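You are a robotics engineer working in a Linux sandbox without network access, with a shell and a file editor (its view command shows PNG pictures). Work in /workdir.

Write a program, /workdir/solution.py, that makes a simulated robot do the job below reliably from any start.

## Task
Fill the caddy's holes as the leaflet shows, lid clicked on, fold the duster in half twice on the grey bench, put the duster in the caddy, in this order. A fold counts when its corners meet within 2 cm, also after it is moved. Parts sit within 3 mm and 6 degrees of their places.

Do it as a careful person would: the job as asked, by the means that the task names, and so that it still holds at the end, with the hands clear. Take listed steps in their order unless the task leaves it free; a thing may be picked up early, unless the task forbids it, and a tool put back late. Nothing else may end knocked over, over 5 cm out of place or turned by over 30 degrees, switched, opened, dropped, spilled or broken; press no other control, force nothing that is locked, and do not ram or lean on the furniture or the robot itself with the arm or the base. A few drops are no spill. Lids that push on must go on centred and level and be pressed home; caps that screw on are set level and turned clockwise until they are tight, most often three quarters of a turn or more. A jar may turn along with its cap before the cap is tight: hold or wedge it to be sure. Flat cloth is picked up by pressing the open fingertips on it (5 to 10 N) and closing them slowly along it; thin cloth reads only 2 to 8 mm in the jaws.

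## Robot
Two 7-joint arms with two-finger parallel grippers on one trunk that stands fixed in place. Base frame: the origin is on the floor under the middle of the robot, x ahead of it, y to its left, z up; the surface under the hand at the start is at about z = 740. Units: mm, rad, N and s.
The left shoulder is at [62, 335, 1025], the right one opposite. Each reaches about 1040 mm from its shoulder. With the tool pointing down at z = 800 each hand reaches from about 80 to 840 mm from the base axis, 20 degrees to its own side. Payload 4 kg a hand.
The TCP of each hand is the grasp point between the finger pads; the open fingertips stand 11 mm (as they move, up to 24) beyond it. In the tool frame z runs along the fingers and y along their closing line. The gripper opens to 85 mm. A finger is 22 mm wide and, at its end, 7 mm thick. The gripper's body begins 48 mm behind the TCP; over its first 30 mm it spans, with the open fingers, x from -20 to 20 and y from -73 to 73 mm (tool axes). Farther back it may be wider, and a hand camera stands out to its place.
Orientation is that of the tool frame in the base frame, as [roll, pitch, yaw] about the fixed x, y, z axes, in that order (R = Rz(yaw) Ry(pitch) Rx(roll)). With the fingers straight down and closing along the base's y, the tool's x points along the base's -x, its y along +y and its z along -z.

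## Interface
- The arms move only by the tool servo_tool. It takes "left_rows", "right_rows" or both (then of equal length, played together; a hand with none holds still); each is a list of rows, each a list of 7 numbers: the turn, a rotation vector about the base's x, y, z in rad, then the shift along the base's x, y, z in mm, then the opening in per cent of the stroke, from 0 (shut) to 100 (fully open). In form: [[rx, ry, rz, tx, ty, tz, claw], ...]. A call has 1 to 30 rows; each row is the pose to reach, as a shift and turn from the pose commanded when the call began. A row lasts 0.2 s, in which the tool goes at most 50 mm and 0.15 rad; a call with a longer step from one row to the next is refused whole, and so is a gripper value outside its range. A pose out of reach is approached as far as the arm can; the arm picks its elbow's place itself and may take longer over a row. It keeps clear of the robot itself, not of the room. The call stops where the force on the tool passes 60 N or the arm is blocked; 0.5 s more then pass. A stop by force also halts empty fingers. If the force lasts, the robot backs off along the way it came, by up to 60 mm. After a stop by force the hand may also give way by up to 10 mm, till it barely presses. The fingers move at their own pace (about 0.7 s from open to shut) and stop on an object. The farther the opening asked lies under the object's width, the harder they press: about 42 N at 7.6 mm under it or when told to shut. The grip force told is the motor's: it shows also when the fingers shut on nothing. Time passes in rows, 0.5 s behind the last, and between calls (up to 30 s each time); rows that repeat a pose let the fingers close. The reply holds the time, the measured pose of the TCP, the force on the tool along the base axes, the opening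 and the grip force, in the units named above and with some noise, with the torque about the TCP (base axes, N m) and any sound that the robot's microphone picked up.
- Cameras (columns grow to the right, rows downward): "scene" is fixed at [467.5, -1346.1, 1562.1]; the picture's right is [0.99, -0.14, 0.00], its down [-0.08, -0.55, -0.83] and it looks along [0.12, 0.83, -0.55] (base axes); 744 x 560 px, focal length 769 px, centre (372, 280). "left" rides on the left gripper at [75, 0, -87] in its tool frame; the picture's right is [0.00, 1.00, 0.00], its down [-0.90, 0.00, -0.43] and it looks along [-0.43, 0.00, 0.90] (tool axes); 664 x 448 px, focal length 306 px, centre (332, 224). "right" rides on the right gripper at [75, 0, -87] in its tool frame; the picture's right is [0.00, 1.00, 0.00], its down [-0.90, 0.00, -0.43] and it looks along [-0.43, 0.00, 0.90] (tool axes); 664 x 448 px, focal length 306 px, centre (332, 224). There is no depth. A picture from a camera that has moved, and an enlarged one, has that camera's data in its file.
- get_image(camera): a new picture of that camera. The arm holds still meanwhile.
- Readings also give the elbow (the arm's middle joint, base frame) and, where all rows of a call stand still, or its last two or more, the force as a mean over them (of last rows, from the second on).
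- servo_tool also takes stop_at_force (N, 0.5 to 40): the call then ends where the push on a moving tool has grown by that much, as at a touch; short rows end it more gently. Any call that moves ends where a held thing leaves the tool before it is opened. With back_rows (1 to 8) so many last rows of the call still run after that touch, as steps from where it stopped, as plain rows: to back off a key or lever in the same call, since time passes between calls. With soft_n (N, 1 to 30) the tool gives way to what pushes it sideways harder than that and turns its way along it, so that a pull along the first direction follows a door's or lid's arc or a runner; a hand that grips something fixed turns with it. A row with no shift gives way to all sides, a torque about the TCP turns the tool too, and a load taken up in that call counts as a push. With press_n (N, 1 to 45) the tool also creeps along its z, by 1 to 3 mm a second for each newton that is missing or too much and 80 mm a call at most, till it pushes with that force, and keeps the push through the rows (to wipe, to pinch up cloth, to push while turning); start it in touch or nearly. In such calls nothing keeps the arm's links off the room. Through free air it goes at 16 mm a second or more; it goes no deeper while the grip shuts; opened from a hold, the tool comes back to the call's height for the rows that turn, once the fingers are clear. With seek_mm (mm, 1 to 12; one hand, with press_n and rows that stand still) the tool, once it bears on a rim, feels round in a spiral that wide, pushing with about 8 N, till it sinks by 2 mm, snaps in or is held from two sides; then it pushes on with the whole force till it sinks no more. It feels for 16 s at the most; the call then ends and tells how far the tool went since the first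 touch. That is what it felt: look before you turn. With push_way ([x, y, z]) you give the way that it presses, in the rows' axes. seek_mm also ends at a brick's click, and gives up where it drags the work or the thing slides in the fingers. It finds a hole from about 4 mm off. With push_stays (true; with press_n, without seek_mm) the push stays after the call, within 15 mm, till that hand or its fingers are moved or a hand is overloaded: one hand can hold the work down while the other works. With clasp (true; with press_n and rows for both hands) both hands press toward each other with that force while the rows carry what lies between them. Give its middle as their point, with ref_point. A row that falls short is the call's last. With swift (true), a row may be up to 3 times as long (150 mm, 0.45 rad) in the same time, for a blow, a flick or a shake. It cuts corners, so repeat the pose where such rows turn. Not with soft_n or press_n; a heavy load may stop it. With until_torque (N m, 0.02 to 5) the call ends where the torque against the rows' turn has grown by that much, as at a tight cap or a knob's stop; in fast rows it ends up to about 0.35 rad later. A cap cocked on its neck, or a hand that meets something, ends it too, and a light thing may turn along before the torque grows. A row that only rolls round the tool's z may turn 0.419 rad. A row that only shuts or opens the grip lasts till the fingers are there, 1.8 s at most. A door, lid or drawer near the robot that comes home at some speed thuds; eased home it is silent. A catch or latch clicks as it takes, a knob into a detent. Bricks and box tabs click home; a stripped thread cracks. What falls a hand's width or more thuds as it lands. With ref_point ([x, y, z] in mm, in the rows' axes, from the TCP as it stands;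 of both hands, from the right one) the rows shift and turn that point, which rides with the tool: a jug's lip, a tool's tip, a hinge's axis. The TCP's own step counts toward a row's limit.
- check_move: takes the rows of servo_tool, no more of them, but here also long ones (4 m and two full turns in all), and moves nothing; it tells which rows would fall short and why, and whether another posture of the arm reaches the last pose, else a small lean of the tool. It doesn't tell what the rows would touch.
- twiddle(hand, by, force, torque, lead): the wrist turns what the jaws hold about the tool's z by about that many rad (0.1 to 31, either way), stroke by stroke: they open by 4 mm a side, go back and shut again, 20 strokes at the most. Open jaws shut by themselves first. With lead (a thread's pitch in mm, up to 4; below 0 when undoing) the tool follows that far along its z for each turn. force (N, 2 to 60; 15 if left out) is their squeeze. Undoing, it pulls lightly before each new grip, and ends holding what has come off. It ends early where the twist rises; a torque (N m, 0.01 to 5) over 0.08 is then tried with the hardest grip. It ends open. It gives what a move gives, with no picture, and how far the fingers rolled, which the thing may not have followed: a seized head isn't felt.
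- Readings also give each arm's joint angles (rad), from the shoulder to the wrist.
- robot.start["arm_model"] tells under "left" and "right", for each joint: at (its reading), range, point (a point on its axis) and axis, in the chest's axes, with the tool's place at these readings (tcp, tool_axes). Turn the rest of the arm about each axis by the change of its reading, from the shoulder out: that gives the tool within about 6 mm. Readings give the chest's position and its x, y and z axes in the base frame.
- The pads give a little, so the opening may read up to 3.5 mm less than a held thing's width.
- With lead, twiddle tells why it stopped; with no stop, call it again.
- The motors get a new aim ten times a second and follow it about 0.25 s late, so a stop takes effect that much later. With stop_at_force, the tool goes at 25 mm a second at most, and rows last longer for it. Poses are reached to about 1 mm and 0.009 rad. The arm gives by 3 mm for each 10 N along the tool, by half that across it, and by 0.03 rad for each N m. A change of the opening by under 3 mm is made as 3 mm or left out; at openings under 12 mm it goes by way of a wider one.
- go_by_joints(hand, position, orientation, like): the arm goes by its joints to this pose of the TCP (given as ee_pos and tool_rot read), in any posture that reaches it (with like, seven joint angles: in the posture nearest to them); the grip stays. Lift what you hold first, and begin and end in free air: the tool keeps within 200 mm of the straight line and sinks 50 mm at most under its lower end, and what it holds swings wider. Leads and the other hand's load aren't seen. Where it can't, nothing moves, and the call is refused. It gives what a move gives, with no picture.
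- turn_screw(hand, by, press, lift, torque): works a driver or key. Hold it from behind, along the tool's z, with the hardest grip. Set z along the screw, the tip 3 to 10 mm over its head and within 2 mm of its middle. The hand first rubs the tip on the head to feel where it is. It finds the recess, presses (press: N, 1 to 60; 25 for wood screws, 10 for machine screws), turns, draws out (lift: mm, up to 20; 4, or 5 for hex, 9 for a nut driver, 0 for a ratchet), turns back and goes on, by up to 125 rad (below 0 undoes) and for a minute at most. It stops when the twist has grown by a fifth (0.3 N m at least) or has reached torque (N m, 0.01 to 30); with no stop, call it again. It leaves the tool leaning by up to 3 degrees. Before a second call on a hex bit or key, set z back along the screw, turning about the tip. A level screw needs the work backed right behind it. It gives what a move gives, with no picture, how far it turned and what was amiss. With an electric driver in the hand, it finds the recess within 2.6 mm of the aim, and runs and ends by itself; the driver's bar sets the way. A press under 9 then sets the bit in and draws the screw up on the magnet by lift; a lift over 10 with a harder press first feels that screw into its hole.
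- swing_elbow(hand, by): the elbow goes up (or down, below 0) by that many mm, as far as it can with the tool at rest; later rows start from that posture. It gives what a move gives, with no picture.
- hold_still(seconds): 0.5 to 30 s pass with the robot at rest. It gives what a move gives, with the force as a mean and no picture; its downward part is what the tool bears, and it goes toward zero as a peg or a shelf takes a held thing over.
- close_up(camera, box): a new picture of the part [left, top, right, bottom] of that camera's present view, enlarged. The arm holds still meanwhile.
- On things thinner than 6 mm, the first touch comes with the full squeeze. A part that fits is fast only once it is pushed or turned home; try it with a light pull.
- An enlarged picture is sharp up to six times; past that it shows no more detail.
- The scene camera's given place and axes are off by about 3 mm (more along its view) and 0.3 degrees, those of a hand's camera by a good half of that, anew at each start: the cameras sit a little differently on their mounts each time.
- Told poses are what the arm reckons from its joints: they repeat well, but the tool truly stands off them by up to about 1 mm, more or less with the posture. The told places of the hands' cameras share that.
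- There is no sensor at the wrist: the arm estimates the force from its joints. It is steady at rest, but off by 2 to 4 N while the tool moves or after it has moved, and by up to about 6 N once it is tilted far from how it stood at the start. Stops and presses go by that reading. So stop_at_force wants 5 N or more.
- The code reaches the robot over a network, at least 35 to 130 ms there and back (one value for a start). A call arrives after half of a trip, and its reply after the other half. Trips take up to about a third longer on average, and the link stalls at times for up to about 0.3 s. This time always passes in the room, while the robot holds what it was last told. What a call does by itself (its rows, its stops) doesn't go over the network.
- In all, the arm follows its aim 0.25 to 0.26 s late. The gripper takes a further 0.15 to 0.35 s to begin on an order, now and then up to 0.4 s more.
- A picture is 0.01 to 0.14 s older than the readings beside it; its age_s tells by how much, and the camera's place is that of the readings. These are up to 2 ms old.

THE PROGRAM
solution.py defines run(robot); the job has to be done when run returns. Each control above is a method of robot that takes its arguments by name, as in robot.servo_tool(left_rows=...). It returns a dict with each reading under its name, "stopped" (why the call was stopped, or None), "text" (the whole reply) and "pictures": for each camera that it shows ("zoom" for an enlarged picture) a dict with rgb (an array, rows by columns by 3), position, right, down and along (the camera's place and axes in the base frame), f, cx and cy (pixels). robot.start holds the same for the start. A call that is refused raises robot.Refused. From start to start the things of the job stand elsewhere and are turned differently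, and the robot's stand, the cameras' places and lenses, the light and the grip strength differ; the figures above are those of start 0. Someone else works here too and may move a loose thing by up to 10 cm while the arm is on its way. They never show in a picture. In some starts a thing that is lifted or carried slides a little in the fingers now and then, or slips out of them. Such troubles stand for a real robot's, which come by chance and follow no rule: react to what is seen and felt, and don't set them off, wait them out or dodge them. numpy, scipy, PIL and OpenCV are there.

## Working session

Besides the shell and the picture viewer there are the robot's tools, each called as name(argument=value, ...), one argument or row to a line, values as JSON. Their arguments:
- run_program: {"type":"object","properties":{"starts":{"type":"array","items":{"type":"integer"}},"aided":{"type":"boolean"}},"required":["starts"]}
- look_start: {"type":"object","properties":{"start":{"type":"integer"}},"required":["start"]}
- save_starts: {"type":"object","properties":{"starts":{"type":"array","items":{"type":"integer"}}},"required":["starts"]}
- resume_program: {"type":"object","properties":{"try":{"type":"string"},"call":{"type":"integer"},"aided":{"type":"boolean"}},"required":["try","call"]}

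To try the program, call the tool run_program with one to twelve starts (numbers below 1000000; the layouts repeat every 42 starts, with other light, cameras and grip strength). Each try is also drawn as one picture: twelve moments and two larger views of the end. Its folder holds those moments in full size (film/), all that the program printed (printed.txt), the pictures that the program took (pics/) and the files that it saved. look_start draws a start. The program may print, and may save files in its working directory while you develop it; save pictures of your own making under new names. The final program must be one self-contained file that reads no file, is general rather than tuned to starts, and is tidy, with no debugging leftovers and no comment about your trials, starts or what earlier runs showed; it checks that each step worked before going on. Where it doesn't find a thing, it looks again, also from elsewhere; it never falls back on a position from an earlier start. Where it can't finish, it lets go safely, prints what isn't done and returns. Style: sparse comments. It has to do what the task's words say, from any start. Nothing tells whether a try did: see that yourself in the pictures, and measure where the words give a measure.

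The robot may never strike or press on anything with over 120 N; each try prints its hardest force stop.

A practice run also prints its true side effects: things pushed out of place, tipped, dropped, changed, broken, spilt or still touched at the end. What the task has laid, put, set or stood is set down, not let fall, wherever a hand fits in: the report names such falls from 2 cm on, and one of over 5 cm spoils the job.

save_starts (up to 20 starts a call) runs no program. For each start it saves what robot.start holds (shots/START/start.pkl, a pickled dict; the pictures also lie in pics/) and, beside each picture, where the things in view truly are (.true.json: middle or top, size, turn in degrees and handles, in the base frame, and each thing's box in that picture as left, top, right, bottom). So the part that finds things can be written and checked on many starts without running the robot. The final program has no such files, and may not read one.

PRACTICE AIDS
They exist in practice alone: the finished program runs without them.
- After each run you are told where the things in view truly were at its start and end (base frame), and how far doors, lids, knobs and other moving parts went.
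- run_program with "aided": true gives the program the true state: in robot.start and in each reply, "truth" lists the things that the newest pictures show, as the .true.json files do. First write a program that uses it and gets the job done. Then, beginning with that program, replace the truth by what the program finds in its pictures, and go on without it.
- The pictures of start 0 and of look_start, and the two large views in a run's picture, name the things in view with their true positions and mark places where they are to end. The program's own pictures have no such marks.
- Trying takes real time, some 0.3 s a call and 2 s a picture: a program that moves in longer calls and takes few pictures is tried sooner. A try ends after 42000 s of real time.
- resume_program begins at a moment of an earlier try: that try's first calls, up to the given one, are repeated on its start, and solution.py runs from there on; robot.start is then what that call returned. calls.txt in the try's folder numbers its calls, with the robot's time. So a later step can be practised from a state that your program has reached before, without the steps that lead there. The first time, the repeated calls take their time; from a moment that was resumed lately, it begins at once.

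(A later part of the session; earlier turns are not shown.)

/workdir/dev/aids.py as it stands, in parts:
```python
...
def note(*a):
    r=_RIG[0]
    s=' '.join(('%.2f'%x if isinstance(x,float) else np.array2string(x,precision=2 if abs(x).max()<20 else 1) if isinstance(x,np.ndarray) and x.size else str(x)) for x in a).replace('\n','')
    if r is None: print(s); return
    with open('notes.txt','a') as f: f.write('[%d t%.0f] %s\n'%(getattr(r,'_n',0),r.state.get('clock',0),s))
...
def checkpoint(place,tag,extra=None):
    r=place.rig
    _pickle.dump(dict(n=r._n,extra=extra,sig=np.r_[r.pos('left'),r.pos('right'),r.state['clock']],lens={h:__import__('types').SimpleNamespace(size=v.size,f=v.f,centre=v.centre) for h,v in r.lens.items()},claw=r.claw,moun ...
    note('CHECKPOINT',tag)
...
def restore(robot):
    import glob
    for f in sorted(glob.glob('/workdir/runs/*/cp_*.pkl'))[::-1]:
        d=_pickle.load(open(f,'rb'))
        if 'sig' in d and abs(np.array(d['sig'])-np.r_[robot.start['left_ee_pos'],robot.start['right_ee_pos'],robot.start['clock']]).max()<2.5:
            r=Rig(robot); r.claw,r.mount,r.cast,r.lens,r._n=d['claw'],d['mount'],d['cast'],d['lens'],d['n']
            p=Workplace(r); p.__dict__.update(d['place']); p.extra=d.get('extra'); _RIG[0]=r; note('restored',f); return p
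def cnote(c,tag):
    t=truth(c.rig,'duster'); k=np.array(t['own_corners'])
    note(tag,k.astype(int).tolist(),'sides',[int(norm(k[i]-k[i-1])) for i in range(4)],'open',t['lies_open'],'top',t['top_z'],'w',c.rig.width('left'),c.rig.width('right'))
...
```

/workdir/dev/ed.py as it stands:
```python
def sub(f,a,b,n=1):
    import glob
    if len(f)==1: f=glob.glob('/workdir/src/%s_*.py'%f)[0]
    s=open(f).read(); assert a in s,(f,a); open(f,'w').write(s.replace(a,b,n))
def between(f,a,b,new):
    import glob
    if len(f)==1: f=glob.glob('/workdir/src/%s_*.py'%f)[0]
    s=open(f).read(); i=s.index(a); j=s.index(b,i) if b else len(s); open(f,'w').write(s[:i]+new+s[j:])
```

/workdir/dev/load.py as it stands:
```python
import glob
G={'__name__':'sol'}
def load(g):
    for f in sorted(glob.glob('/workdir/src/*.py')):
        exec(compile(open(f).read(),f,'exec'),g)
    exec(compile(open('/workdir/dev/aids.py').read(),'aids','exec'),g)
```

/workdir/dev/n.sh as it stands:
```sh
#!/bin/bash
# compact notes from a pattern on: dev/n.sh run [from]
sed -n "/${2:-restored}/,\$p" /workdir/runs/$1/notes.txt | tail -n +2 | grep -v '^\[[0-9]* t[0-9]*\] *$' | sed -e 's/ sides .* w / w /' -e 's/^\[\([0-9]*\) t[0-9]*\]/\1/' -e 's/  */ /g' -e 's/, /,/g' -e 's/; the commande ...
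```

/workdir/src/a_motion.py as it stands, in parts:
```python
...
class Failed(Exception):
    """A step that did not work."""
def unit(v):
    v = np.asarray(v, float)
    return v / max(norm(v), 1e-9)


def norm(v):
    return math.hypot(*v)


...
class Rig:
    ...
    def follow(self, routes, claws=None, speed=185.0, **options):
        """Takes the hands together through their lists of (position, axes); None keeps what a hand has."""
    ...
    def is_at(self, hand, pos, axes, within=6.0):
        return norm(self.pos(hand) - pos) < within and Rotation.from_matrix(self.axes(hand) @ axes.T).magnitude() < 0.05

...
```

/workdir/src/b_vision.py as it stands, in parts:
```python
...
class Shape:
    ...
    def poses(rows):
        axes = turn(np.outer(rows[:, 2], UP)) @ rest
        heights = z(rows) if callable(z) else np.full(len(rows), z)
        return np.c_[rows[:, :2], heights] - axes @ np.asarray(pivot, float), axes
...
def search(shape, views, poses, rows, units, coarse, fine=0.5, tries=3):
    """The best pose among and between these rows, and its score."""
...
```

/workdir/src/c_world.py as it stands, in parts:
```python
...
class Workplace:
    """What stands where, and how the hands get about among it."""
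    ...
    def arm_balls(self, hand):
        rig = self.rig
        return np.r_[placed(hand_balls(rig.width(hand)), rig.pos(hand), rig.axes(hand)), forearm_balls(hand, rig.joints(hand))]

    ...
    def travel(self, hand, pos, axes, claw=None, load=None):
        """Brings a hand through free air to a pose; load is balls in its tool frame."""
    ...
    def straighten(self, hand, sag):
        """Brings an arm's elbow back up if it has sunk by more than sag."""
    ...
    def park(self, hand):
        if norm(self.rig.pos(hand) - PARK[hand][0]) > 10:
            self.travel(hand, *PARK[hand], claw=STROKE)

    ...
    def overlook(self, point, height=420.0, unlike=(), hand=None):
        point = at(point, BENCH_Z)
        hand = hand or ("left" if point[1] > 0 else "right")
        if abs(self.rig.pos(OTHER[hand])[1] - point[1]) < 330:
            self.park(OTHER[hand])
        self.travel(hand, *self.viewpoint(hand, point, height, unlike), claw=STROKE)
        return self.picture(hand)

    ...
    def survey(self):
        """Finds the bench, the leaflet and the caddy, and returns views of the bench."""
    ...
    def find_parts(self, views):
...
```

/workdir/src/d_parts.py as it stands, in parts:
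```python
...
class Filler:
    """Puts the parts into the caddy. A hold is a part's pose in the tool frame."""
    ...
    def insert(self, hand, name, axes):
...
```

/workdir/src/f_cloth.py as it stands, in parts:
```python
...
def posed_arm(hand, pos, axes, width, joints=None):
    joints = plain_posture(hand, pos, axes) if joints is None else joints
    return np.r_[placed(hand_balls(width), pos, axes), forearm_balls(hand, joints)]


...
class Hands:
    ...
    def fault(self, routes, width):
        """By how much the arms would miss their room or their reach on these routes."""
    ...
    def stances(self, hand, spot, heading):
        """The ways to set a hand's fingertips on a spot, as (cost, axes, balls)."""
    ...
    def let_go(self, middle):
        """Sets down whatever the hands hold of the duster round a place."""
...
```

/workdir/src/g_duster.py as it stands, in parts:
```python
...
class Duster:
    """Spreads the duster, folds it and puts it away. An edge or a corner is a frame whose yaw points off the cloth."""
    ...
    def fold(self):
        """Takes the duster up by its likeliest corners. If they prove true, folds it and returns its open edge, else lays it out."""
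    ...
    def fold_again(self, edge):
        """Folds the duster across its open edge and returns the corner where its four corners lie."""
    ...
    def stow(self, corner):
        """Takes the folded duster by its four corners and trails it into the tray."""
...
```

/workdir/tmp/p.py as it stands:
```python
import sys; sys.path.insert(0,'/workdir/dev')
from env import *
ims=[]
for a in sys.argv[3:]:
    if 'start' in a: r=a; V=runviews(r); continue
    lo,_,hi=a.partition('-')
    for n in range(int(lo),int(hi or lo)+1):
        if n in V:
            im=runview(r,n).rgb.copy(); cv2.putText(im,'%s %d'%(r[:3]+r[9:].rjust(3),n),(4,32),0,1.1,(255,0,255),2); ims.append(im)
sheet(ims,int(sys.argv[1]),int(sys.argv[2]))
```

View /workdir/tmp/a.png

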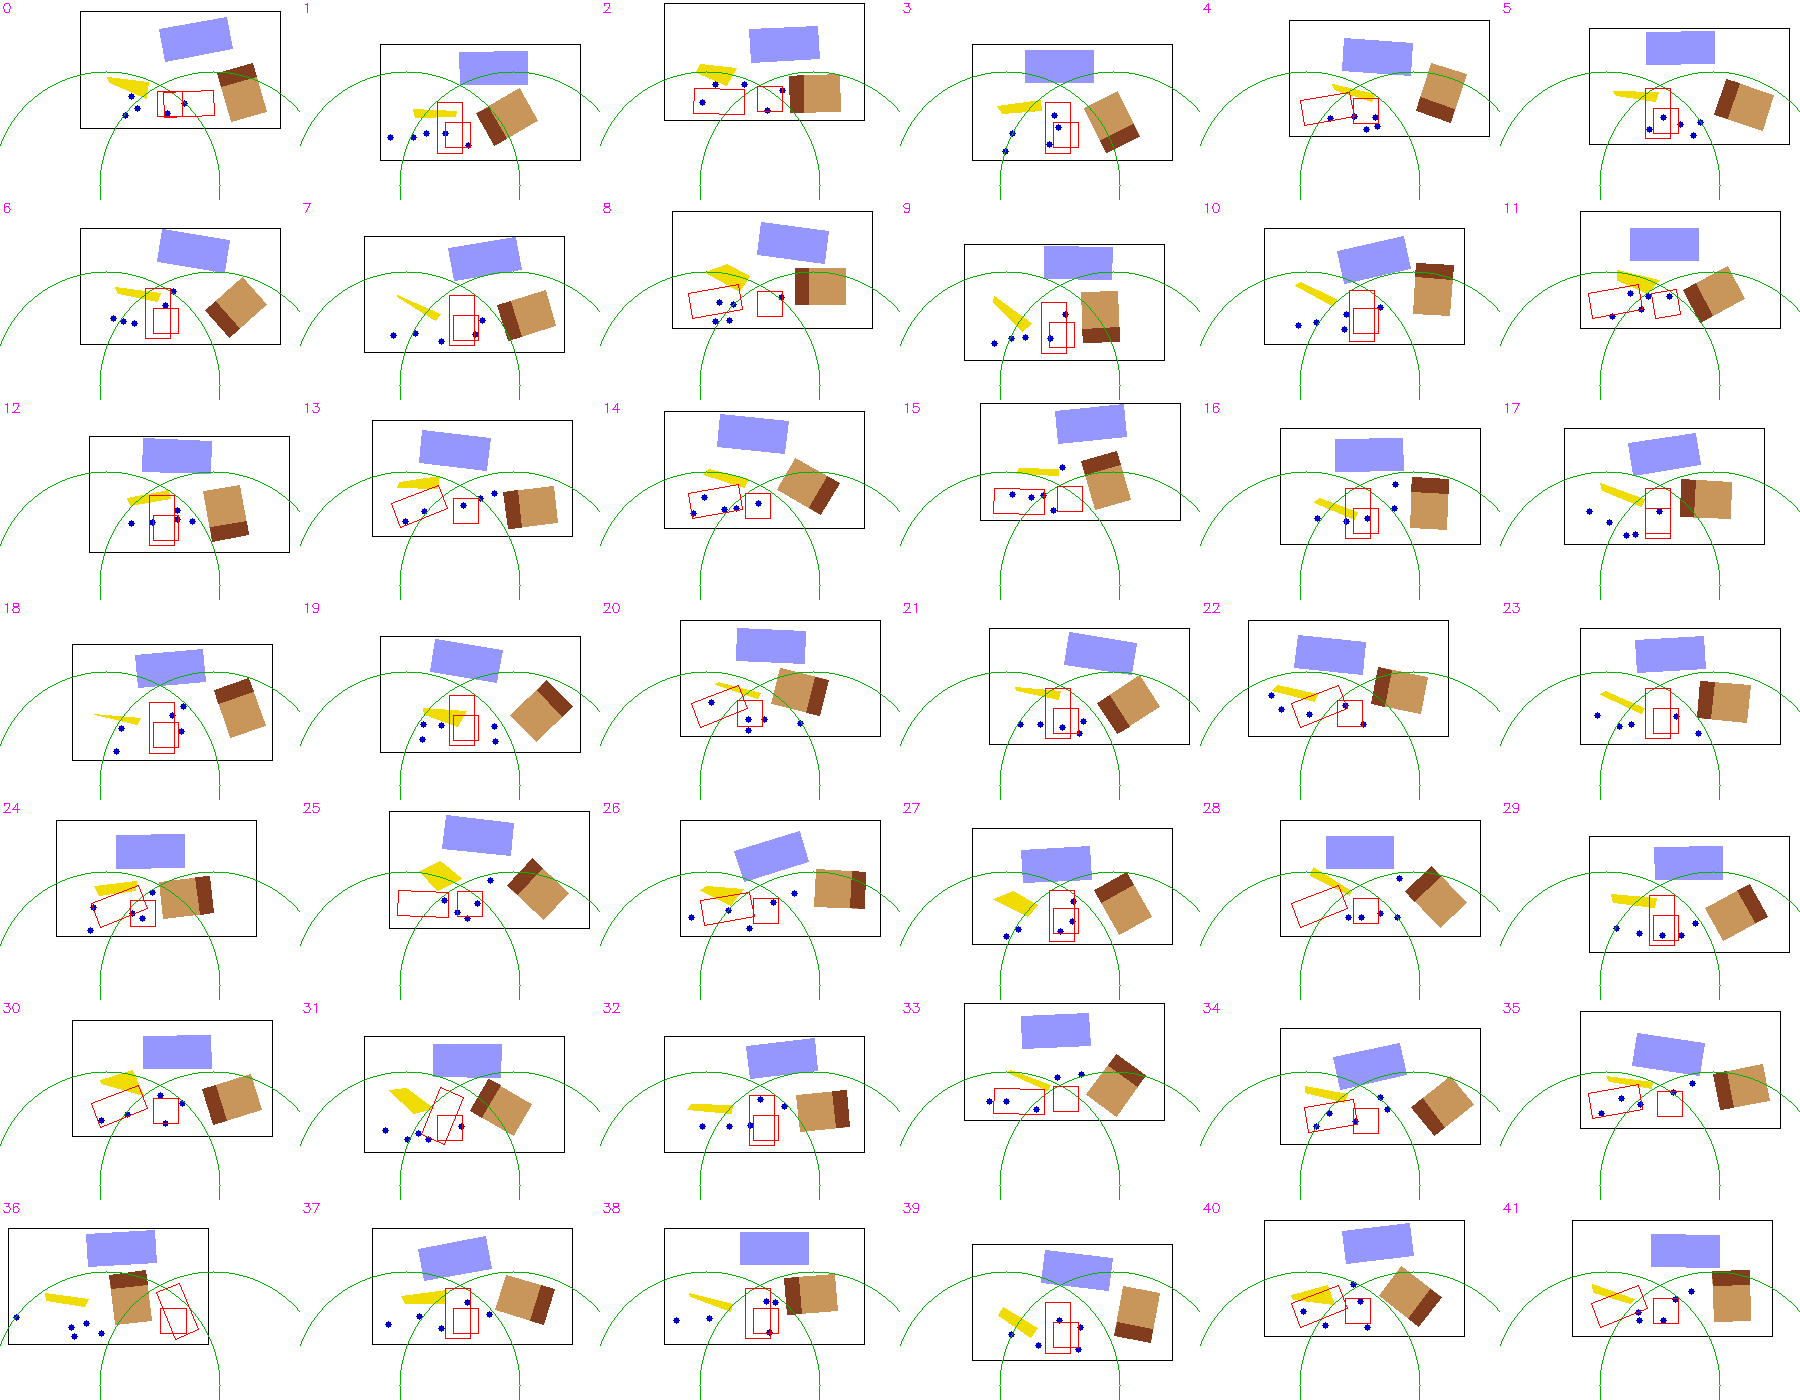

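```bash
cd /workdir && python3 - <<'EOF'
import sys; sys.path.insert(0,'dev')
from ed import *
between('f','    def go(self','    def stances(self','''    def go(self, poses, claw):
        """Brings the empty hands to their poses, together if they can, else first one by one to places beside them."""
        for hand in HANDS:
            self.place.straighten(hand, 25)
        routes = {hand: [pose] for hand, pose in poses.items()}
        if self.fault(routes, max(claw, *map(self.rig.width, HANDS))) > 0:
            spare = min(gap(*(posed_arm(hand, *poses[hand], STROKE) for hand in HANDS)) - 90, 0)
            beside = {hand: (pos + spare / 2 * unit(poses[OTHER[hand]][0] - pos), axes) for hand, (pos, axes) in poses.items()}
            for hand in sorted(HANDS, key=lambda hand: -gap(posed_arm(hand, *beside[hand], claw), self.place.arm_balls(OTHER[hand]))):
                self.place.travel(hand, *beside[hand], claw=claw)
        self.rig.follow(routes, dict.fromkeys(HANDS, claw))
        if not all(self.rig.is_at(hand, *poses[hand]) for hand in HANDS):
            raise Failed("the hands did not reach their places")

''')
EOF
python3 tmp/m1.py 6 21 2 14
cat > tmp/stub_full.py <<'EOF'
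import os; os.environ['OPENBLAS_NUM_THREADS']='1'
import sys; sys.path.insert(0,'/workdir/dev')
import load; load.load(globals())
def run(robot):
    place=restore(robot) if robot.start['clock']>1 else None
    if place is None:
        place=Workplace(Rig(robot))
        place.find_parts(place.survey())
        f=Filler(place)
        import io
        with contextlib.redirect_stdout(io.StringIO()):
            for n in PARTS:
                try: f.fit(n)
                except Failed as e: note('FAILED',e)
        for h in HANDS: place.park(h)
        checkpoint(place,'filled')
    d=Duster(place)
    for attempt in range(9):
        try:
            edge=d.fold()
            if edge is None: continue
            checkpoint(place,'once%d'%attempt,(d.middle,edge))
            c=d.fold_again(edge); checkpoint(place,'twice',(d.middle,c))
            d.stow(c); place.overlook(d.middle,300); cnote(d,'END'); break
        except Failed as e: note('TROUBLE',e); d.hands.let_go(d.square[:2])
EOF
cp tmp/stub_full.py solution.py
```

```text
6 [505. 12. -0.] [0,0][0,0][0] ok w0.5 5/6s
21 [505. 12. -0.] [0,0][0,0][0] ok w0.5 5/6s
2 [580. 252. -1.6] [0,0][0.2,0][0] ok w0.5 1/2s
14 [580. 276. -1.4] [0,0][0.2,0][0] ok w0.5 2/2s
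```

run_program(
  starts=[2,4,5,7,12,14,23,41],
  aided=true,
)

```text
start 2: the program ran to its end; ended at 528 s after 275 calls; force stops 0; side effects: none; picture: runs/037_start2/film.png
truly, at the start (base frame, mm): wooden caddy middle [628.0, -341.0, 757.0], turned -178.0 degrees; blue polish can middle [524.0, -48.0, 761.0], turned 97.0 degrees; white lime stick middle [684.0, 277.0, 768.0], turned -94.0 degrees; red rouge bar middle [575.0, 357.0, 771.0], turned -164.0 degrees; dabbing brush middle [646.0, -140.0, 781.0], turned -38.0 degrees; can lid middle [688.0, 94.0, 745.0], turned -174.0 degrees; duster middle [768.0, 284.0, 762.0], its own corners [[802.0, 367.0, 741.0], [785.0, 285.0, 741.0], [783.0, 143.0, 741.0], [695.0, 224.0, 777.0]], 23% lying open; grey bench top [825.0, -30.0, 740.0], turned -90.0 degrees; caddy top [629.0, -383.0, 746.0], turned -178.0 degrees
truly, at the end (base frame, mm): wooden caddy middle [627.0, -341.0, 757.0], turned -178.0 degrees; blue polish can middle [698.0, -226.0, 767.0], turned 113.0 degrees; white lime stick middle [631.0, -228.0, 774.0], turned -78.0 degrees; red rouge bar middle [581.0, -230.0, 777.0], turned -88.0 degrees; dabbing brush middle [533.0, -231.0, 788.0], turned -52.0 degrees; can lid middle [698.0, -226.0, 786.0], turned 140.0 degrees; duster middle [523.0, -9.0, 755.0], its own corners [[642.0, -39.0, 745.0], [559.0, -67.0, 756.0], [493.0, 106.0, 741.0], [550.0, -78.0, 741.0]], 25% lying open; grey bench top [825.0, -30.0, 740.0], turned -90.0 degrees; caddy top [629.0, -383.0, 746.0], turned -178.0 degrees

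start 4: the program ran to its end; ended at 659 s after 335 calls; force stops 0; side effects: none; picture: runs/037_start4/film.png
truly, at the start (base frame, mm): wooden caddy middle [634.0, -503.0, 757.0], turned -108.0 degrees; blue polish can middle [481.0, -99.0, 761.0], turned 99.0 degrees; white lime stick middle [486.0, 37.0, 768.0], turned 179.0 degrees; red rouge bar middle [405.0, -40.0, 771.0], turned 70.0 degrees; dabbing brush middle [422.0, -107.0, 781.0], turned 86.0 degrees; can lid middle [472.0, 186.0, 745.0], turned -57.0 degrees; duster middle [658.0, 51.0, 763.0], its own corners [[698.0, 135.0, 741.0], [663.0, 59.0, 741.0], [596.0, -84.0, 741.0], [603.0, 71.0, 749.0]], 19% lying open; grey bench top [725.0, -180.0, 740.0], turned -90.0 degrees; caddy top [674.0, -516.0, 746.0], turned -108.0 degrees; leaflet middle [853.0, -110.0, 873.0], turned -94.0 degrees
truly, at the end (base frame, mm): wooden caddy middle [634.0, -503.0, 757.0], turned -108.0 degrees; blue polish can middle [551.0, -397.0, 767.0], turned 65.0 degrees; white lime stick middle [529.0, -459.0, 774.0], turned -155.0 degrees; red rouge bar middle [513.0, -508.0, 777.0], turned -108.0 degrees; dabbing brush middle [498.0, -552.0, 788.0], turned -61.0 degrees; can lid middle [551.0, -397.0, 786.0], turned -29.0 degrees; duster middle [493.0, -5.0, 744.0], its own corners [[558.0, -163.0, 741.0], [552.0, -132.0, 741.0], [552.0, 156.0, 749.0], [558.0, 147.0, 744.0]], 46% lying open; grey bench top [725.0, -180.0, 740.0], turned -90.0 degrees; caddy top [674.0, -516.0, 746.0], turned -108.0 degrees; leaflet middle [853.0, -110.0, 873.0], turned -94.0 degrees

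start 5: the program ran to its end; ended at 343 s after 210 calls; force stops 0; side effects: none; picture: runs/037_start5/film.png
truly, at the start (base frame, mm): wooden caddy middle [559.0, -523.0, 757.0], turned 161.0 degrees; blue polish can middle [435.0, -126.0, 761.0], turned 12.0 degrees; white lime stick middle [447.0, -248.0, 768.0], turned 166.0 degrees; red rouge bar middle [406.0, 65.0, 771.0], turned 19.0 degrees; dabbing brush middle [371.0, -206.0, 781.0], turned -175.0 degrees; can lid middle [479.0, -22.0, 745.0], turned -36.0 degrees; duster middle [637.0, 156.0, 760.0], its own corners [[661.0, 252.0, 741.0], [633.0, 172.0, 741.0], [598.0, 20.0, 741.0], [677.0, 135.0, 741.0]], 21% lying open; grey bench top [675.0, -180.0, 740.0], turned -90.0 degrees; caddy top [546.0, -562.0, 746.0], turned 161.0 degrees
truly, at the end (base frame, mm): wooden caddy middle [559.0, -523.0, 757.0], turned 161.0 degrees; blue polish can middle [666.0, -439.0, 767.0], turned 6.0 degrees; white lime stick middle [603.0, -419.0, 774.0], turned 132.0 degrees; red rouge bar middle [555.0, -403.0, 777.0], turned -19.0 degrees; dabbing brush middle [510.0, -387.0, 788.0], turned 148.0 degrees; can lid middle [666.0, -439.0, 786.0], turned -85.0 degrees; duster middle [540.0, 11.0, 744.0], its own corners [[369.0, 138.0, 741.0], [672.0, 170.0, 741.0], [687.0, -129.0, 741.0], [419.0, -111.0, 741.0]], 83% lying open; grey bench top [675.0, -180.0, 740.0], turned -90.0 degrees; caddy top [546.0, -562.0, 746.0], turned 161.0 degrees; leaflet middle [917.0, -118.0, 873.0], turned -89.0 degrees

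start 7: the program ran to its end; ended at 580 s after 324 calls; force stops 0; side effects: none; picture: runs/037_start7/film.png
truly, at the start (base frame, mm): wooden caddy middle [493.0, -414.0, 757.0], turned -164.0 degrees; blue polish can middle [334.0, 116.0, 761.0], turned 107.0 degrees; white lime stick middle [461.0, -137.0, 768.0], turned -14.0 degrees; red rouge bar middle [380.0, 276.0, 771.0], turned -34.0 degrees; dabbing brush middle [376.0, -99.0, 781.0], turned -1.0 degrees; can lid middle [369.0, 415.0, 745.0], turned 121.0 degrees; duster middle [570.0, 264.0, 757.0], its own corners [[623.0, 346.0, 741.0], [584.0, 273.0, 741.0], [461.0, 146.0, 741.0], [591.0, 267.0, 779.0]], 21% lying open; grey bench top [625.0, -30.0, 740.0], turned -90.0 degrees; caddy top [505.0, -454.0, 746.0], turned -164.0 degrees; leaflet middle [838.0, -156.0, 873.0], turned -81.0 degrees
truly, at the end (base frame, mm): wooden caddy middle [493.0, -414.0, 757.0], turned -163.0 degrees; blue polish can middle [531.0, -284.0, 767.0], turned 17.0 degrees; white lime stick middle [467.0, -303.0, 774.0], turned -28.0 degrees; red rouge bar middle [419.0, -318.0, 777.0], turned -74.0 degrees; dabbing brush middle [374.0, -331.0, 788.0], turned -15.0 degrees; can lid middle [531.0, -284.0, 786.0], turned -89.0 degrees; duster middle [477.0, -12.0, 744.0], its own corners [[321.0, 145.0, 741.0], [342.0, -157.0, 757.0], [599.0, -151.0, 773.0], [636.0, 125.0, 741.0]], 88% lying open; grey bench top [625.0, -30.0, 740.0], turned -90.0 degrees; caddy top [505.0, -454.0, 746.0], turned -163.0 degrees; leaflet middle [838.0, -156.0, 873.0], turned -81.0 degrees

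start 12: the program ran to its end; ended at 423 s after 223 calls; force stops 0; side effects: none; picture: runs/037_start12/film.png
truly, at the start (base frame, mm): wooden caddy middle [506.0, -410.0, 757.0], turned -80.0 degrees; blue polish can middle [457.0, -204.0, 761.0], turned -56.0 degrees; white lime stick middle [524.0, -107.0, 768.0], turned 125.0 degrees; red rouge bar middle [450.0, 48.0, 771.0], turned 20.0 degrees; dabbing brush middle [466.0, -106.0, 781.0], turned 159.0 degrees; can lid middle [442.0, 174.0, 745.0], turned -17.0 degrees; duster middle [612.0, 96.0, 759.0], its own corners [[605.0, 183.0, 741.0], [619.0, 101.0, 741.0], [616.0, -64.0, 741.0], [657.0, 104.0, 741.0]], 21% lying open; grey bench top [625.0, -180.0, 740.0], turned -90.0 degrees; caddy top [547.0, -403.0, 746.0], turned -80.0 degrees
truly, at the end (base frame, mm): wooden caddy middle [506.0, -410.0, 757.0], turned -80.0 degrees; blue polish can middle [382.0, -357.0, 767.0], turned -77.0 degrees; white lime stick middle [393.0, -421.0, 774.0], turned 14.0 degrees; red rouge bar middle [402.0, -472.0, 777.0], turned -80.0 degrees; dabbing brush middle [410.0, -518.0, 788.0], turned 51.0 degrees; can lid middle [382.0, -357.0, 786.0], turned -160.0 degrees; duster middle [529.0, -393.0, 763.0], its own corners [[606.0, -331.0, 777.0], [590.0, -332.0, 753.0], [579.0, -326.0, 749.0], [602.0, -339.0, 753.0]], 18% lying open; grey bench top [625.0, -180.0, 740.0], turned -90.0 degrees; caddy top [547.0, -403.0, 746.0], turned -80.0 degrees

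start 14: the program ran to its end; ended at 772 s after 393 calls; force stops 0; side effects: none; picture: runs/037_start14/film.png
truly, at the start (base frame, mm): wooden caddy middle [673.0, -300.0, 757.0], turned -29.0 degrees; blue polish can middle [566.0, 12.0, 761.0], turned -174.0 degrees; white lime stick middle [529.0, 218.0, 768.0], turned 162.0 degrees; red rouge bar middle [537.0, 144.0, 771.0], turned -138.0 degrees; dabbing brush middle [505.0, 410.0, 781.0], turned -103.0 degrees; can lid middle [606.0, 344.0, 745.0], turned -16.0 degrees; duster middle [758.0, 218.0, 762.0], its own corners [[774.0, 319.0, 741.0], [752.0, 232.0, 740.0], [689.0, 83.0, 741.0], [817.0, 168.0, 741.0]], 23% lying open; grey bench top [775.0, -30.0, 740.0], turned -90.0 degrees; caddy top [694.0, -264.0, 746.0], turned -29.0 degrees
truly, at the end (base frame, mm): wooden caddy middle [673.0, -301.0, 757.0], turned -29.0 degrees; blue polish can middle [552.0, -363.0, 767.0], turned 170.0 degrees; white lime stick middle [611.0, -396.0, 774.0], turned 72.0 degrees; red rouge bar middle [655.0, -421.0, 777.0], turned 151.0 degrees; dabbing brush middle [696.0, -444.0, 788.0], turned 137.0 degrees; can lid middle [552.0, -363.0, 786.0], turned -16.0 degrees; duster middle [624.0, 71.0, 743.0], its own corners [[783.0, -80.0, 741.0], [478.0, -68.0, 748.0], [487.0, 205.0, 741.0], [771.0, 194.0, 741.0]], 88% lying open; grey bench top [775.0, -30.0, 740.0], turned -90.0 degrees; caddy top [693.0, -264.0, 746.0], turned -29.0 degrees

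start 23: the program ran to its end; ended at 558 s after 280 calls; force stops 0; side effects: none; picture: runs/037_start23/film.png
truly, at the start (base frame, mm): wooden caddy middle [579.0, -395.0, 757.0], turned 175.0 degrees; blue polish can middle [425.0, 250.0, 761.0], turned -20.0 degrees; white lime stick middle [438.0, 174.0, 768.0], turned -129.0 degrees; red rouge bar middle [493.0, 386.0, 771.0], turned 82.0 degrees; dabbing brush middle [381.0, -241.0, 781.0], turned 144.0 degrees; can lid middle [485.0, -103.0, 745.0], turned -158.0 degrees; duster middle [598.0, 232.0, 758.0], its own corners [[639.0, 336.0, 741.0], [602.0, 258.0, 741.0], [519.0, 102.0, 741.0], [639.0, 212.0, 752.0]], 23% lying open; grey bench top [675.0, -130.0, 740.0], turned -90.0 degrees; caddy top [575.0, -437.0, 746.0], turned 175.0 degrees
truly, at the end (base frame, mm): wooden caddy middle [579.0, -395.0, 757.0], turned 175.0 degrees; blue polish can middle [663.0, -289.0, 767.0], turned -40.0 degrees; white lime stick middle [597.0, -284.0, 774.0], turned 166.0 degrees; red rouge bar middle [546.0, -279.0, 777.0], turned -5.0 degrees; dabbing brush middle [499.0, -274.0, 787.0], turned 126.0 degrees; can lid middle [663.0, -289.0, 786.0], turned 152.0 degrees; duster middle [554.0, 13.0, 742.0], its own corners [[402.0, 171.0, 741.0], [686.0, 148.0, 741.0], [703.0, -145.0, 751.0], [400.0, -135.0, 741.0]], 96% lying open; grey bench top [675.0, -130.0, 740.0], turned -90.0 degrees; caddy top [575.0, -437.0, 746.0], turned 175.0 degrees; leaflet middle [877.0, -70.0, 873.0], turned -87.0 degrees

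start 41: the program ran to its end; ended at 553 s after 278 calls; force stops 0; side effects: none; picture: runs/037_start41/film.png
truly, at the start (base frame, mm): wooden caddy middle [613.0, -445.0, 757.0], turned 91.0 degrees; blue polish can middle [463.0, -24.0, 761.0], turned 86.0 degrees; white lime stick middle [643.0, -195.0, 768.0], turned 60.0 degrees; red rouge bar middle [463.0, 125.0, 771.0], turned 129.0 degrees; dabbing brush middle [512.0, 132.0, 781.0], turned -118.0 degrees; can lid middle [591.0, -98.0, 745.0], turned -80.0 degrees; duster middle [650.0, 304.0, 759.0], its own corners [[689.0, 382.0, 741.0], [673.0, 309.0, 741.0], [595.0, 159.0, 744.0], [695.0, 253.0, 741.0]], 22% lying open; grey bench top [725.0, -80.0, 740.0], turned -90.0 degrees; caddy top [571.0, -446.0, 746.0], turned 91.0 degrees
truly, at the end (base frame, mm): wooden caddy middle [613.0, -446.0, 757.0], turned 91.0 degrees; blue polish can middle [728.0, -518.0, 767.0], turned 11.0 degrees; white lime stick middle [727.0, -452.0, 774.0], turned 31.0 degrees; red rouge bar middle [726.0, -401.0, 777.0], turned 1.0 degrees; dabbing brush middle [725.0, -354.0, 787.0], turned 107.0 degrees; can lid middle [728.0, -518.0, 786.0], turned -127.0 degrees; duster middle [521.0, -44.0, 744.0], its own corners [[444.0, 114.0, 741.0], [434.0, -150.0, 741.0], [722.0, -130.0, 742.0], [461.0, -152.0, 759.0]], 51% lying open; grey bench top [725.0, -80.0, 740.0], turned -90.0 degrees; caddy top [571.0, -446.0, 746.0], turned 91.0 degrees; leaflet middle [890.0, -158.0, 873.0], turned -91.0 degrees
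```

```bash
cd /workdir && cat > dev/folds.py <<'EOF'
import re,glob,sys,json,numpy as np
for f in sorted(glob.glob(f'/workdir/runs/{sys.argv[1]}*/notes.txt')):
    t=open(f).read(); k=max(t.find('CHECKPOINT filled'),t.find('restored'))
    if k<0: continue
    out=[]
    for l in t[k:].split('\n'):
        m=re.match(r'\[(\d+) t\d+\] (\w+) ?(.*)',l)
        if not m: continue
        n,tag,r=m.groups(); q=re.search(r'(\[\[.*?\]\]) sides',r)
        if q:
            c=np.array(json.loads(q[1])); d=sorted(int(np.linalg.norm(c[i]-c[j])) for i in range(4) for j in range(i))
            d=[x for x in d if x<100]
            if len(d)==6: d=['K%d'%d[-1]]
            if tag=='LOOK': out.append('=>%s%s'%(r[6:9],d or ''))
            elif tag in('half','END') or len(sys.argv)>2: out.append('%s%s'%(tag,d or ''))
        elif tag=='PASS': w=r.split(' |')[0].split(' ',3); out.append('\n %s %.1f c%s %s'%(n,float(w[1]),w[2],re.sub(r'\((\d), (\d+)\)',r'\1:\2',w[3])))
        elif tag=='pinched': w=json.loads(re.findall(r'\[.*?\]',r)[1]); out.append('' if 1<min(w) and max(w)<4.5 else 'w%s'%w)
        elif tag=='span': out.append('s%d'%float(r.split()[0]))
        elif tag=='lower': out.append('%d %s'%(float(r.split()[0]),[int(float(a)*57.3) for a in re.findall(r'\), ([\d.]+)\)',r)]))
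        elif tag in('box','TROUBLE','X'): out.append(tag+' '+re.sub(r'\.\d(?!\d)','',r.replace('the ',''))[:60])
    print(f.split('/')[3],re.sub(' +',' ',' '.join(out)).replace(', ',',').replace("'",''))
EOF
python3 dev/folds.py 037
```

```text
037_start12 =>.19[38,83,94] 
 104 11.3 c0 [0:13,2:36] s264 =>.31[67] 
 123 5.2 c1 [2:45,1:18] s270 =>.59 
 141 4.8 c1 [1:46,0:17] s301 =>.93 
 160 2.4 c2 [3:18,2:18] s284 half 301 [95,95] =>.49[5,18] box [157 320] 0.94 
 184 1.0 c2 [3:129,0:12] s120 half[13,18] 146 [96,101] =>.23[K33] box [148 158] 0.95 
 208 0.1 c1 [0:19] END[K39]
037_start14 =>.20[89,91] 
 118 12.3 c0 [0:18,2:30] w[5.3,2.3] s327 =>.62 
 136 3.4 c2 [2:15,1:16] s283 half 272 [94,111] half 280 [95,104] half 291 [95,118] =>.96 
 170 1.9 c2 [3:17,2:17] s287 half 292 [131,90] half 293 [130,90] half 293 [129,92] =>.99 
 205 2.6 c2 [1:20,0:17] w[13.2,1.7] s275 half 237 [3,111] half 237 [7,115] half 234 [14,112] =>.94 
 238 2.7 c2 [0:16,3:18] s281 half 326 [83,87] half 325 [82,88] =>.49[7,22] box [158 317] 0.95 
 267 1.9 c2 [0:136,0:5] s107 half[13,68] 122 [134,71] half[14,53] 116 [136,90] TROUBLE dusters lower end does not come to lie flat =>.18[38,61,82,85,96] 
 303 14.8 c0 [3:101,2:26] s174 =>.34[63] 
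 323 8.9 c1 [2:41,3:17] s345 =>.49 
 346 5.8 c1 [3:77,2:15] s264 =>.70 
 364 3.3 c2 [2:5,1:18] s290
037_start2 =>.21[83] 
 113 13.6 c0 [0:13,3:41] s179 =>.35 
 133 7.4 c0 [2:44,1:45] s235 =>.66 
 150 4.9 c1 [0:44,3:16] w[5.0,2.2] TROUBLE duster is not in jaws =>.19[17,42,44,76] 
 172 20.1 c0 [1:36,3:74] w[4.3,4.7] s128 =>.22[54,66] 
 191 12.8 c1 [1:18,3:83] w[0.0,3.6] TROUBLE duster is not in jaws =>.21[19,55,55,58] 
 206 17.8 c0 [0:27,3:38] w[10.4,2.2] s142 =>.33[93] 
 226 8.9 c0 [1:46,0:45] s276 =>.49 
 243 5.3 c1 [2:17,1:46] w[7.2,2.5] TROUBLE duster is not in jaws =>.16[39,59,72] 
 263 16.1 c0 [2:37,3:17] s183
037_start23 =>.20[60,86] 
 121 9.0 c0 [0:24,2:34] w[6.0,2.4] s332 =>.53[90] 
 142 4.5 c1 [2:43,1:10] s271 =>.91 
 160 3.0 c2 [1:20,0:18] TROUBLE right hand did not reach its place =>.91 
 169 4.2 c2 [0:18,3:15] s269 =>.93 
 202 3.3 c2 [2:15,1:9] s307 TROUBLE duster is not in jaws =>.95 
 224 2.5 c2 [0:20,3:17] s284 =>.97 
 257 4.1 c2 [3:17,2:13] TROUBLE left hand did not reach its place =>.97 
 267 4.1 c2 [3:17,2:13] TROUBLE left hand did not reach its place =>.97 
 276 4.0 c2 [1:11,0:18] TROUBLE right hand did not reach its place
037_start4 =>.17[61,83] 
 103 10.8 c0 [0:18,2:33] s232 =>.24 
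 122 8.3 c1 [2:47,1:18] s268 =>.64 
 141 4.6 c1 [1:42,0:16] s283 =>.80 
 160 3.2 c2 [0:15,3:18] s285 half 304 [100,92] =>.49[5,20] box [157 316] 0.96 
 184 2.0 c2 [0:141,1:8] w[0.0,1.7] TROUBLE duster is not in jaws =>.49[3,25] 
 204 2.5 c2 [3:139,0:129] s292 =>.47[10,31] 
 237 2.9 c2 [1:14,2:18] s268 =>.43[17,35] 
 269 3.6 c2 [2:122,1:106] s298 =>.49[18,27] 
 303 4.3 c1 [1:26,2:19] s266 =>.44[10,37] 
 321 5.4 c1 [2:107,1:107] s273
037_start41 =>.19[60,74] 
 103 11.3 c0 [2:43,0:38] w[10.9,13.1] s309 =>.46 
 123 5.0 c1 [1:17,2:35] w[14.1,2.9] s282 =>.82 
 143 2.5 c2 [3:15,0:20] s277 half 299 [103,89] =>.44[6,20] box [147 315] 0.91 
 166 1.9 c2 [2:129,2:5] s100 TROUBLE dusters lower end does not come to lie flat =>.22[76] 
 200 12.2 c0 [3:26,0:47] s198 =>.36[80] 
 219 8.9 c0 [3:27,0:48] s347 =>.35[51] 
 240 8.1 c0 [0:47,3:38] s211 =>.48[32] 
 256 6.8 c0 [3:41,2:43] TROUBLE left hand did not reach its place =>.48[32] 
 265 6.7 c0 [3:41,2:50] TROUBLE left hand did not reach its place =>.48[32] 
 274 6.8 c0 [3:42,2:49] TROUBLE left hand did not reach its place
037_start5 =>.19[57,84] 
 113 10.9 c0 [0:22,2:31] w[3.2,5.6] s266 =>.40[96] 
 133 4.8 c1 [2:44,1:19] s280 =>.82 
 152 4.0 c1 [1:49,0:20] TROUBLE right hand did not reach its place =>.82 
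 161 4.8 c1 [1:49,0:20] TROUBLE right hand did not reach its place =>.82 
 170 5.5 c0 [1:49,0:48] TROUBLE right hand did not reach its place =>.82 
 179 5.3 c0 [1:49,0:48] TROUBLE right hand did not reach its place =>.82 
 188 4.8 c1 [1:49,0:20] TROUBLE right hand did not reach its place =>.82 
 197 4.7 c1 [1:48,0:20] TROUBLE right hand did not reach its place =>.82 
 206 5.4 c0 [1:48,0:49] TROUBLE right hand did not reach its place
037_start7 =>.18[39,82,93] 
 111 10.2 c0 [0:17,2:44] s255 =>.33[96] 
 131 5.1 c1 [2:48,1:17] s293 =>.62 
 150 4.4 c1 [1:25,0:17] s280 =>.93 
 172 2.4 c2 [3:16,2:16] s277 half 296 [84,106] =>.45[10,13] box [158 316] 0.87 
 195 1.0 c2 [3:135,3:10] w[2.3,12.1] s123 half[5,49] 118 [128,86] TROUBLE dusters lower end does not come to lie flat =>.22[32,75,95] 
 231 9.8 c0 [0:44,1:91] s232 =>.30[62,78] 
 255 8.4 c0 [0:44,2:97] s286 =>.55[78,84] 
 275 3.7 c2 [2:17,3:17] s310 =>.97 
 299 3.3 c2 [3:17,0:17] w[0.0,2.0] TROUBLE duster is not in jaws =>.92 
 314 3.4 c2 [1:11,2:15] w[0.0,2.7] TROUBLE duster is not in jaws
```

```bash
cd /workdir && bash dev/n.sh 037_start12 '^\[160 ' | head -40; python3 tmp/p.py 5 340 037_start12 161-230 | tail -1
```

```text
160 LOOK area 0.93 [[357,-143,741],[375,147,741],[655,166,741],[665,-145,741]] w 85.30 85.30
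160 PASS rl 2.36 2 [(3,18),(2,18)] | [656.7 11.2 0. ] [460. 90. 1.6]
162 sighted [ 1.34 -1.15] -0.01 1.62
163 sighted [2.04 0.36] 0.02 1.56
168 pinched [1.5,1.5] [1.5,1.5] [0.0,0.0]
168 lifted [[360,-150,741],[375,148,741],[643,146,781],[651,-127,774]] w 1.50 1.50
170 FAULT gap [137. 137.4 135.6 133.3 136.7 128.5 116.5 86.9 41.1]
173 span 284.61 2.94
173 hang [[624,124,803],[325,160,798],[319,145,1083],[603,146,1077]] w 1.30 1.50
176 half [[633,64,748],[332,81,744],[318,-41,859],[605,-40,852]] w 1.30 1.50
176 lower 301.62 (array([631.2,64.1]),1.6676696609976966) (array([329.9,78.9]),1.665180172272943)
177 laid [[633,68,749],[332,80,744],[339,73,756],[624,59,749]] w 1.30 1.50
179 CHECKPOINT once3
184 LOOK area 0.49 [[634,69,746],[332,81,742],[337,80,745],[640,52,741]] w 85.30 84.80
184 box [157.2 320.4] 0.94
184 PASS rl 1.02 2 [(3,129),(0,12)] | [635.4 -8.8 -0. ] [493. -36. 0.]
186 sighted [-1.28 3.54] 0.01 1.55
187 sighted [-7.49 -3.37] 0.06 1.63
192 pinched [1.5,4.1] [1.5,3.6] [0.0,-0.0]
192 lifted [[619,50,798],[353,91,742],[361,95,741],[621,50,776]] w 3.60 1.50
197 span 120.67 2.98
197 hang [[537,33,1099],[536,35,818],[518,33,818],[542,29,1081]] w 4.10 1.50
200 half [[354,33,878],[439,33,741],[427,40,741],[358,29,860]] w 4.10 1.50
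200 lower 146.08 (array([ 430.5,-114.8]),1.6819461012737627) (array([437.5,31.1]),1.7658572321308172)
201 laid [[432,34,774],[440,33,741],[427,40,741],[436,30,755]] w 3.60 1.50
208 LOOK area 0.23 [[444,26,766],[440,33,741],[427,40,741],[447,23,751]] w 85.30 85.30
208 box [148.6 158.5] 0.95
208 CHECKPOINT twice
208 PASS r 0.12 1 [(0,19)] | [426.1 18.1 1.2] [ 590.7 -342.4 1. ]
210 sighted [0.3 1.12] -0.03 1.74
215 pinched [6.0] [3.6] [0.0]
215 lifted [[432,23,815],[439,28,779],[431,24,783],[436,26,789]] w 70.40 3.60
217 hang [[503,-473,1091],[510,-471,1055],[502,-472,1059],[508,-471,1064]] w 70.40 3.60
219 laid [[597,-338,795],[605,-336,759],[597,-337,763],[602,-337,769]] w 70.40 3.60
223 END [[606,-331,777],[590,-332,753],[579,-326,749],[602,-339,753]] w 70.40 85.30
```

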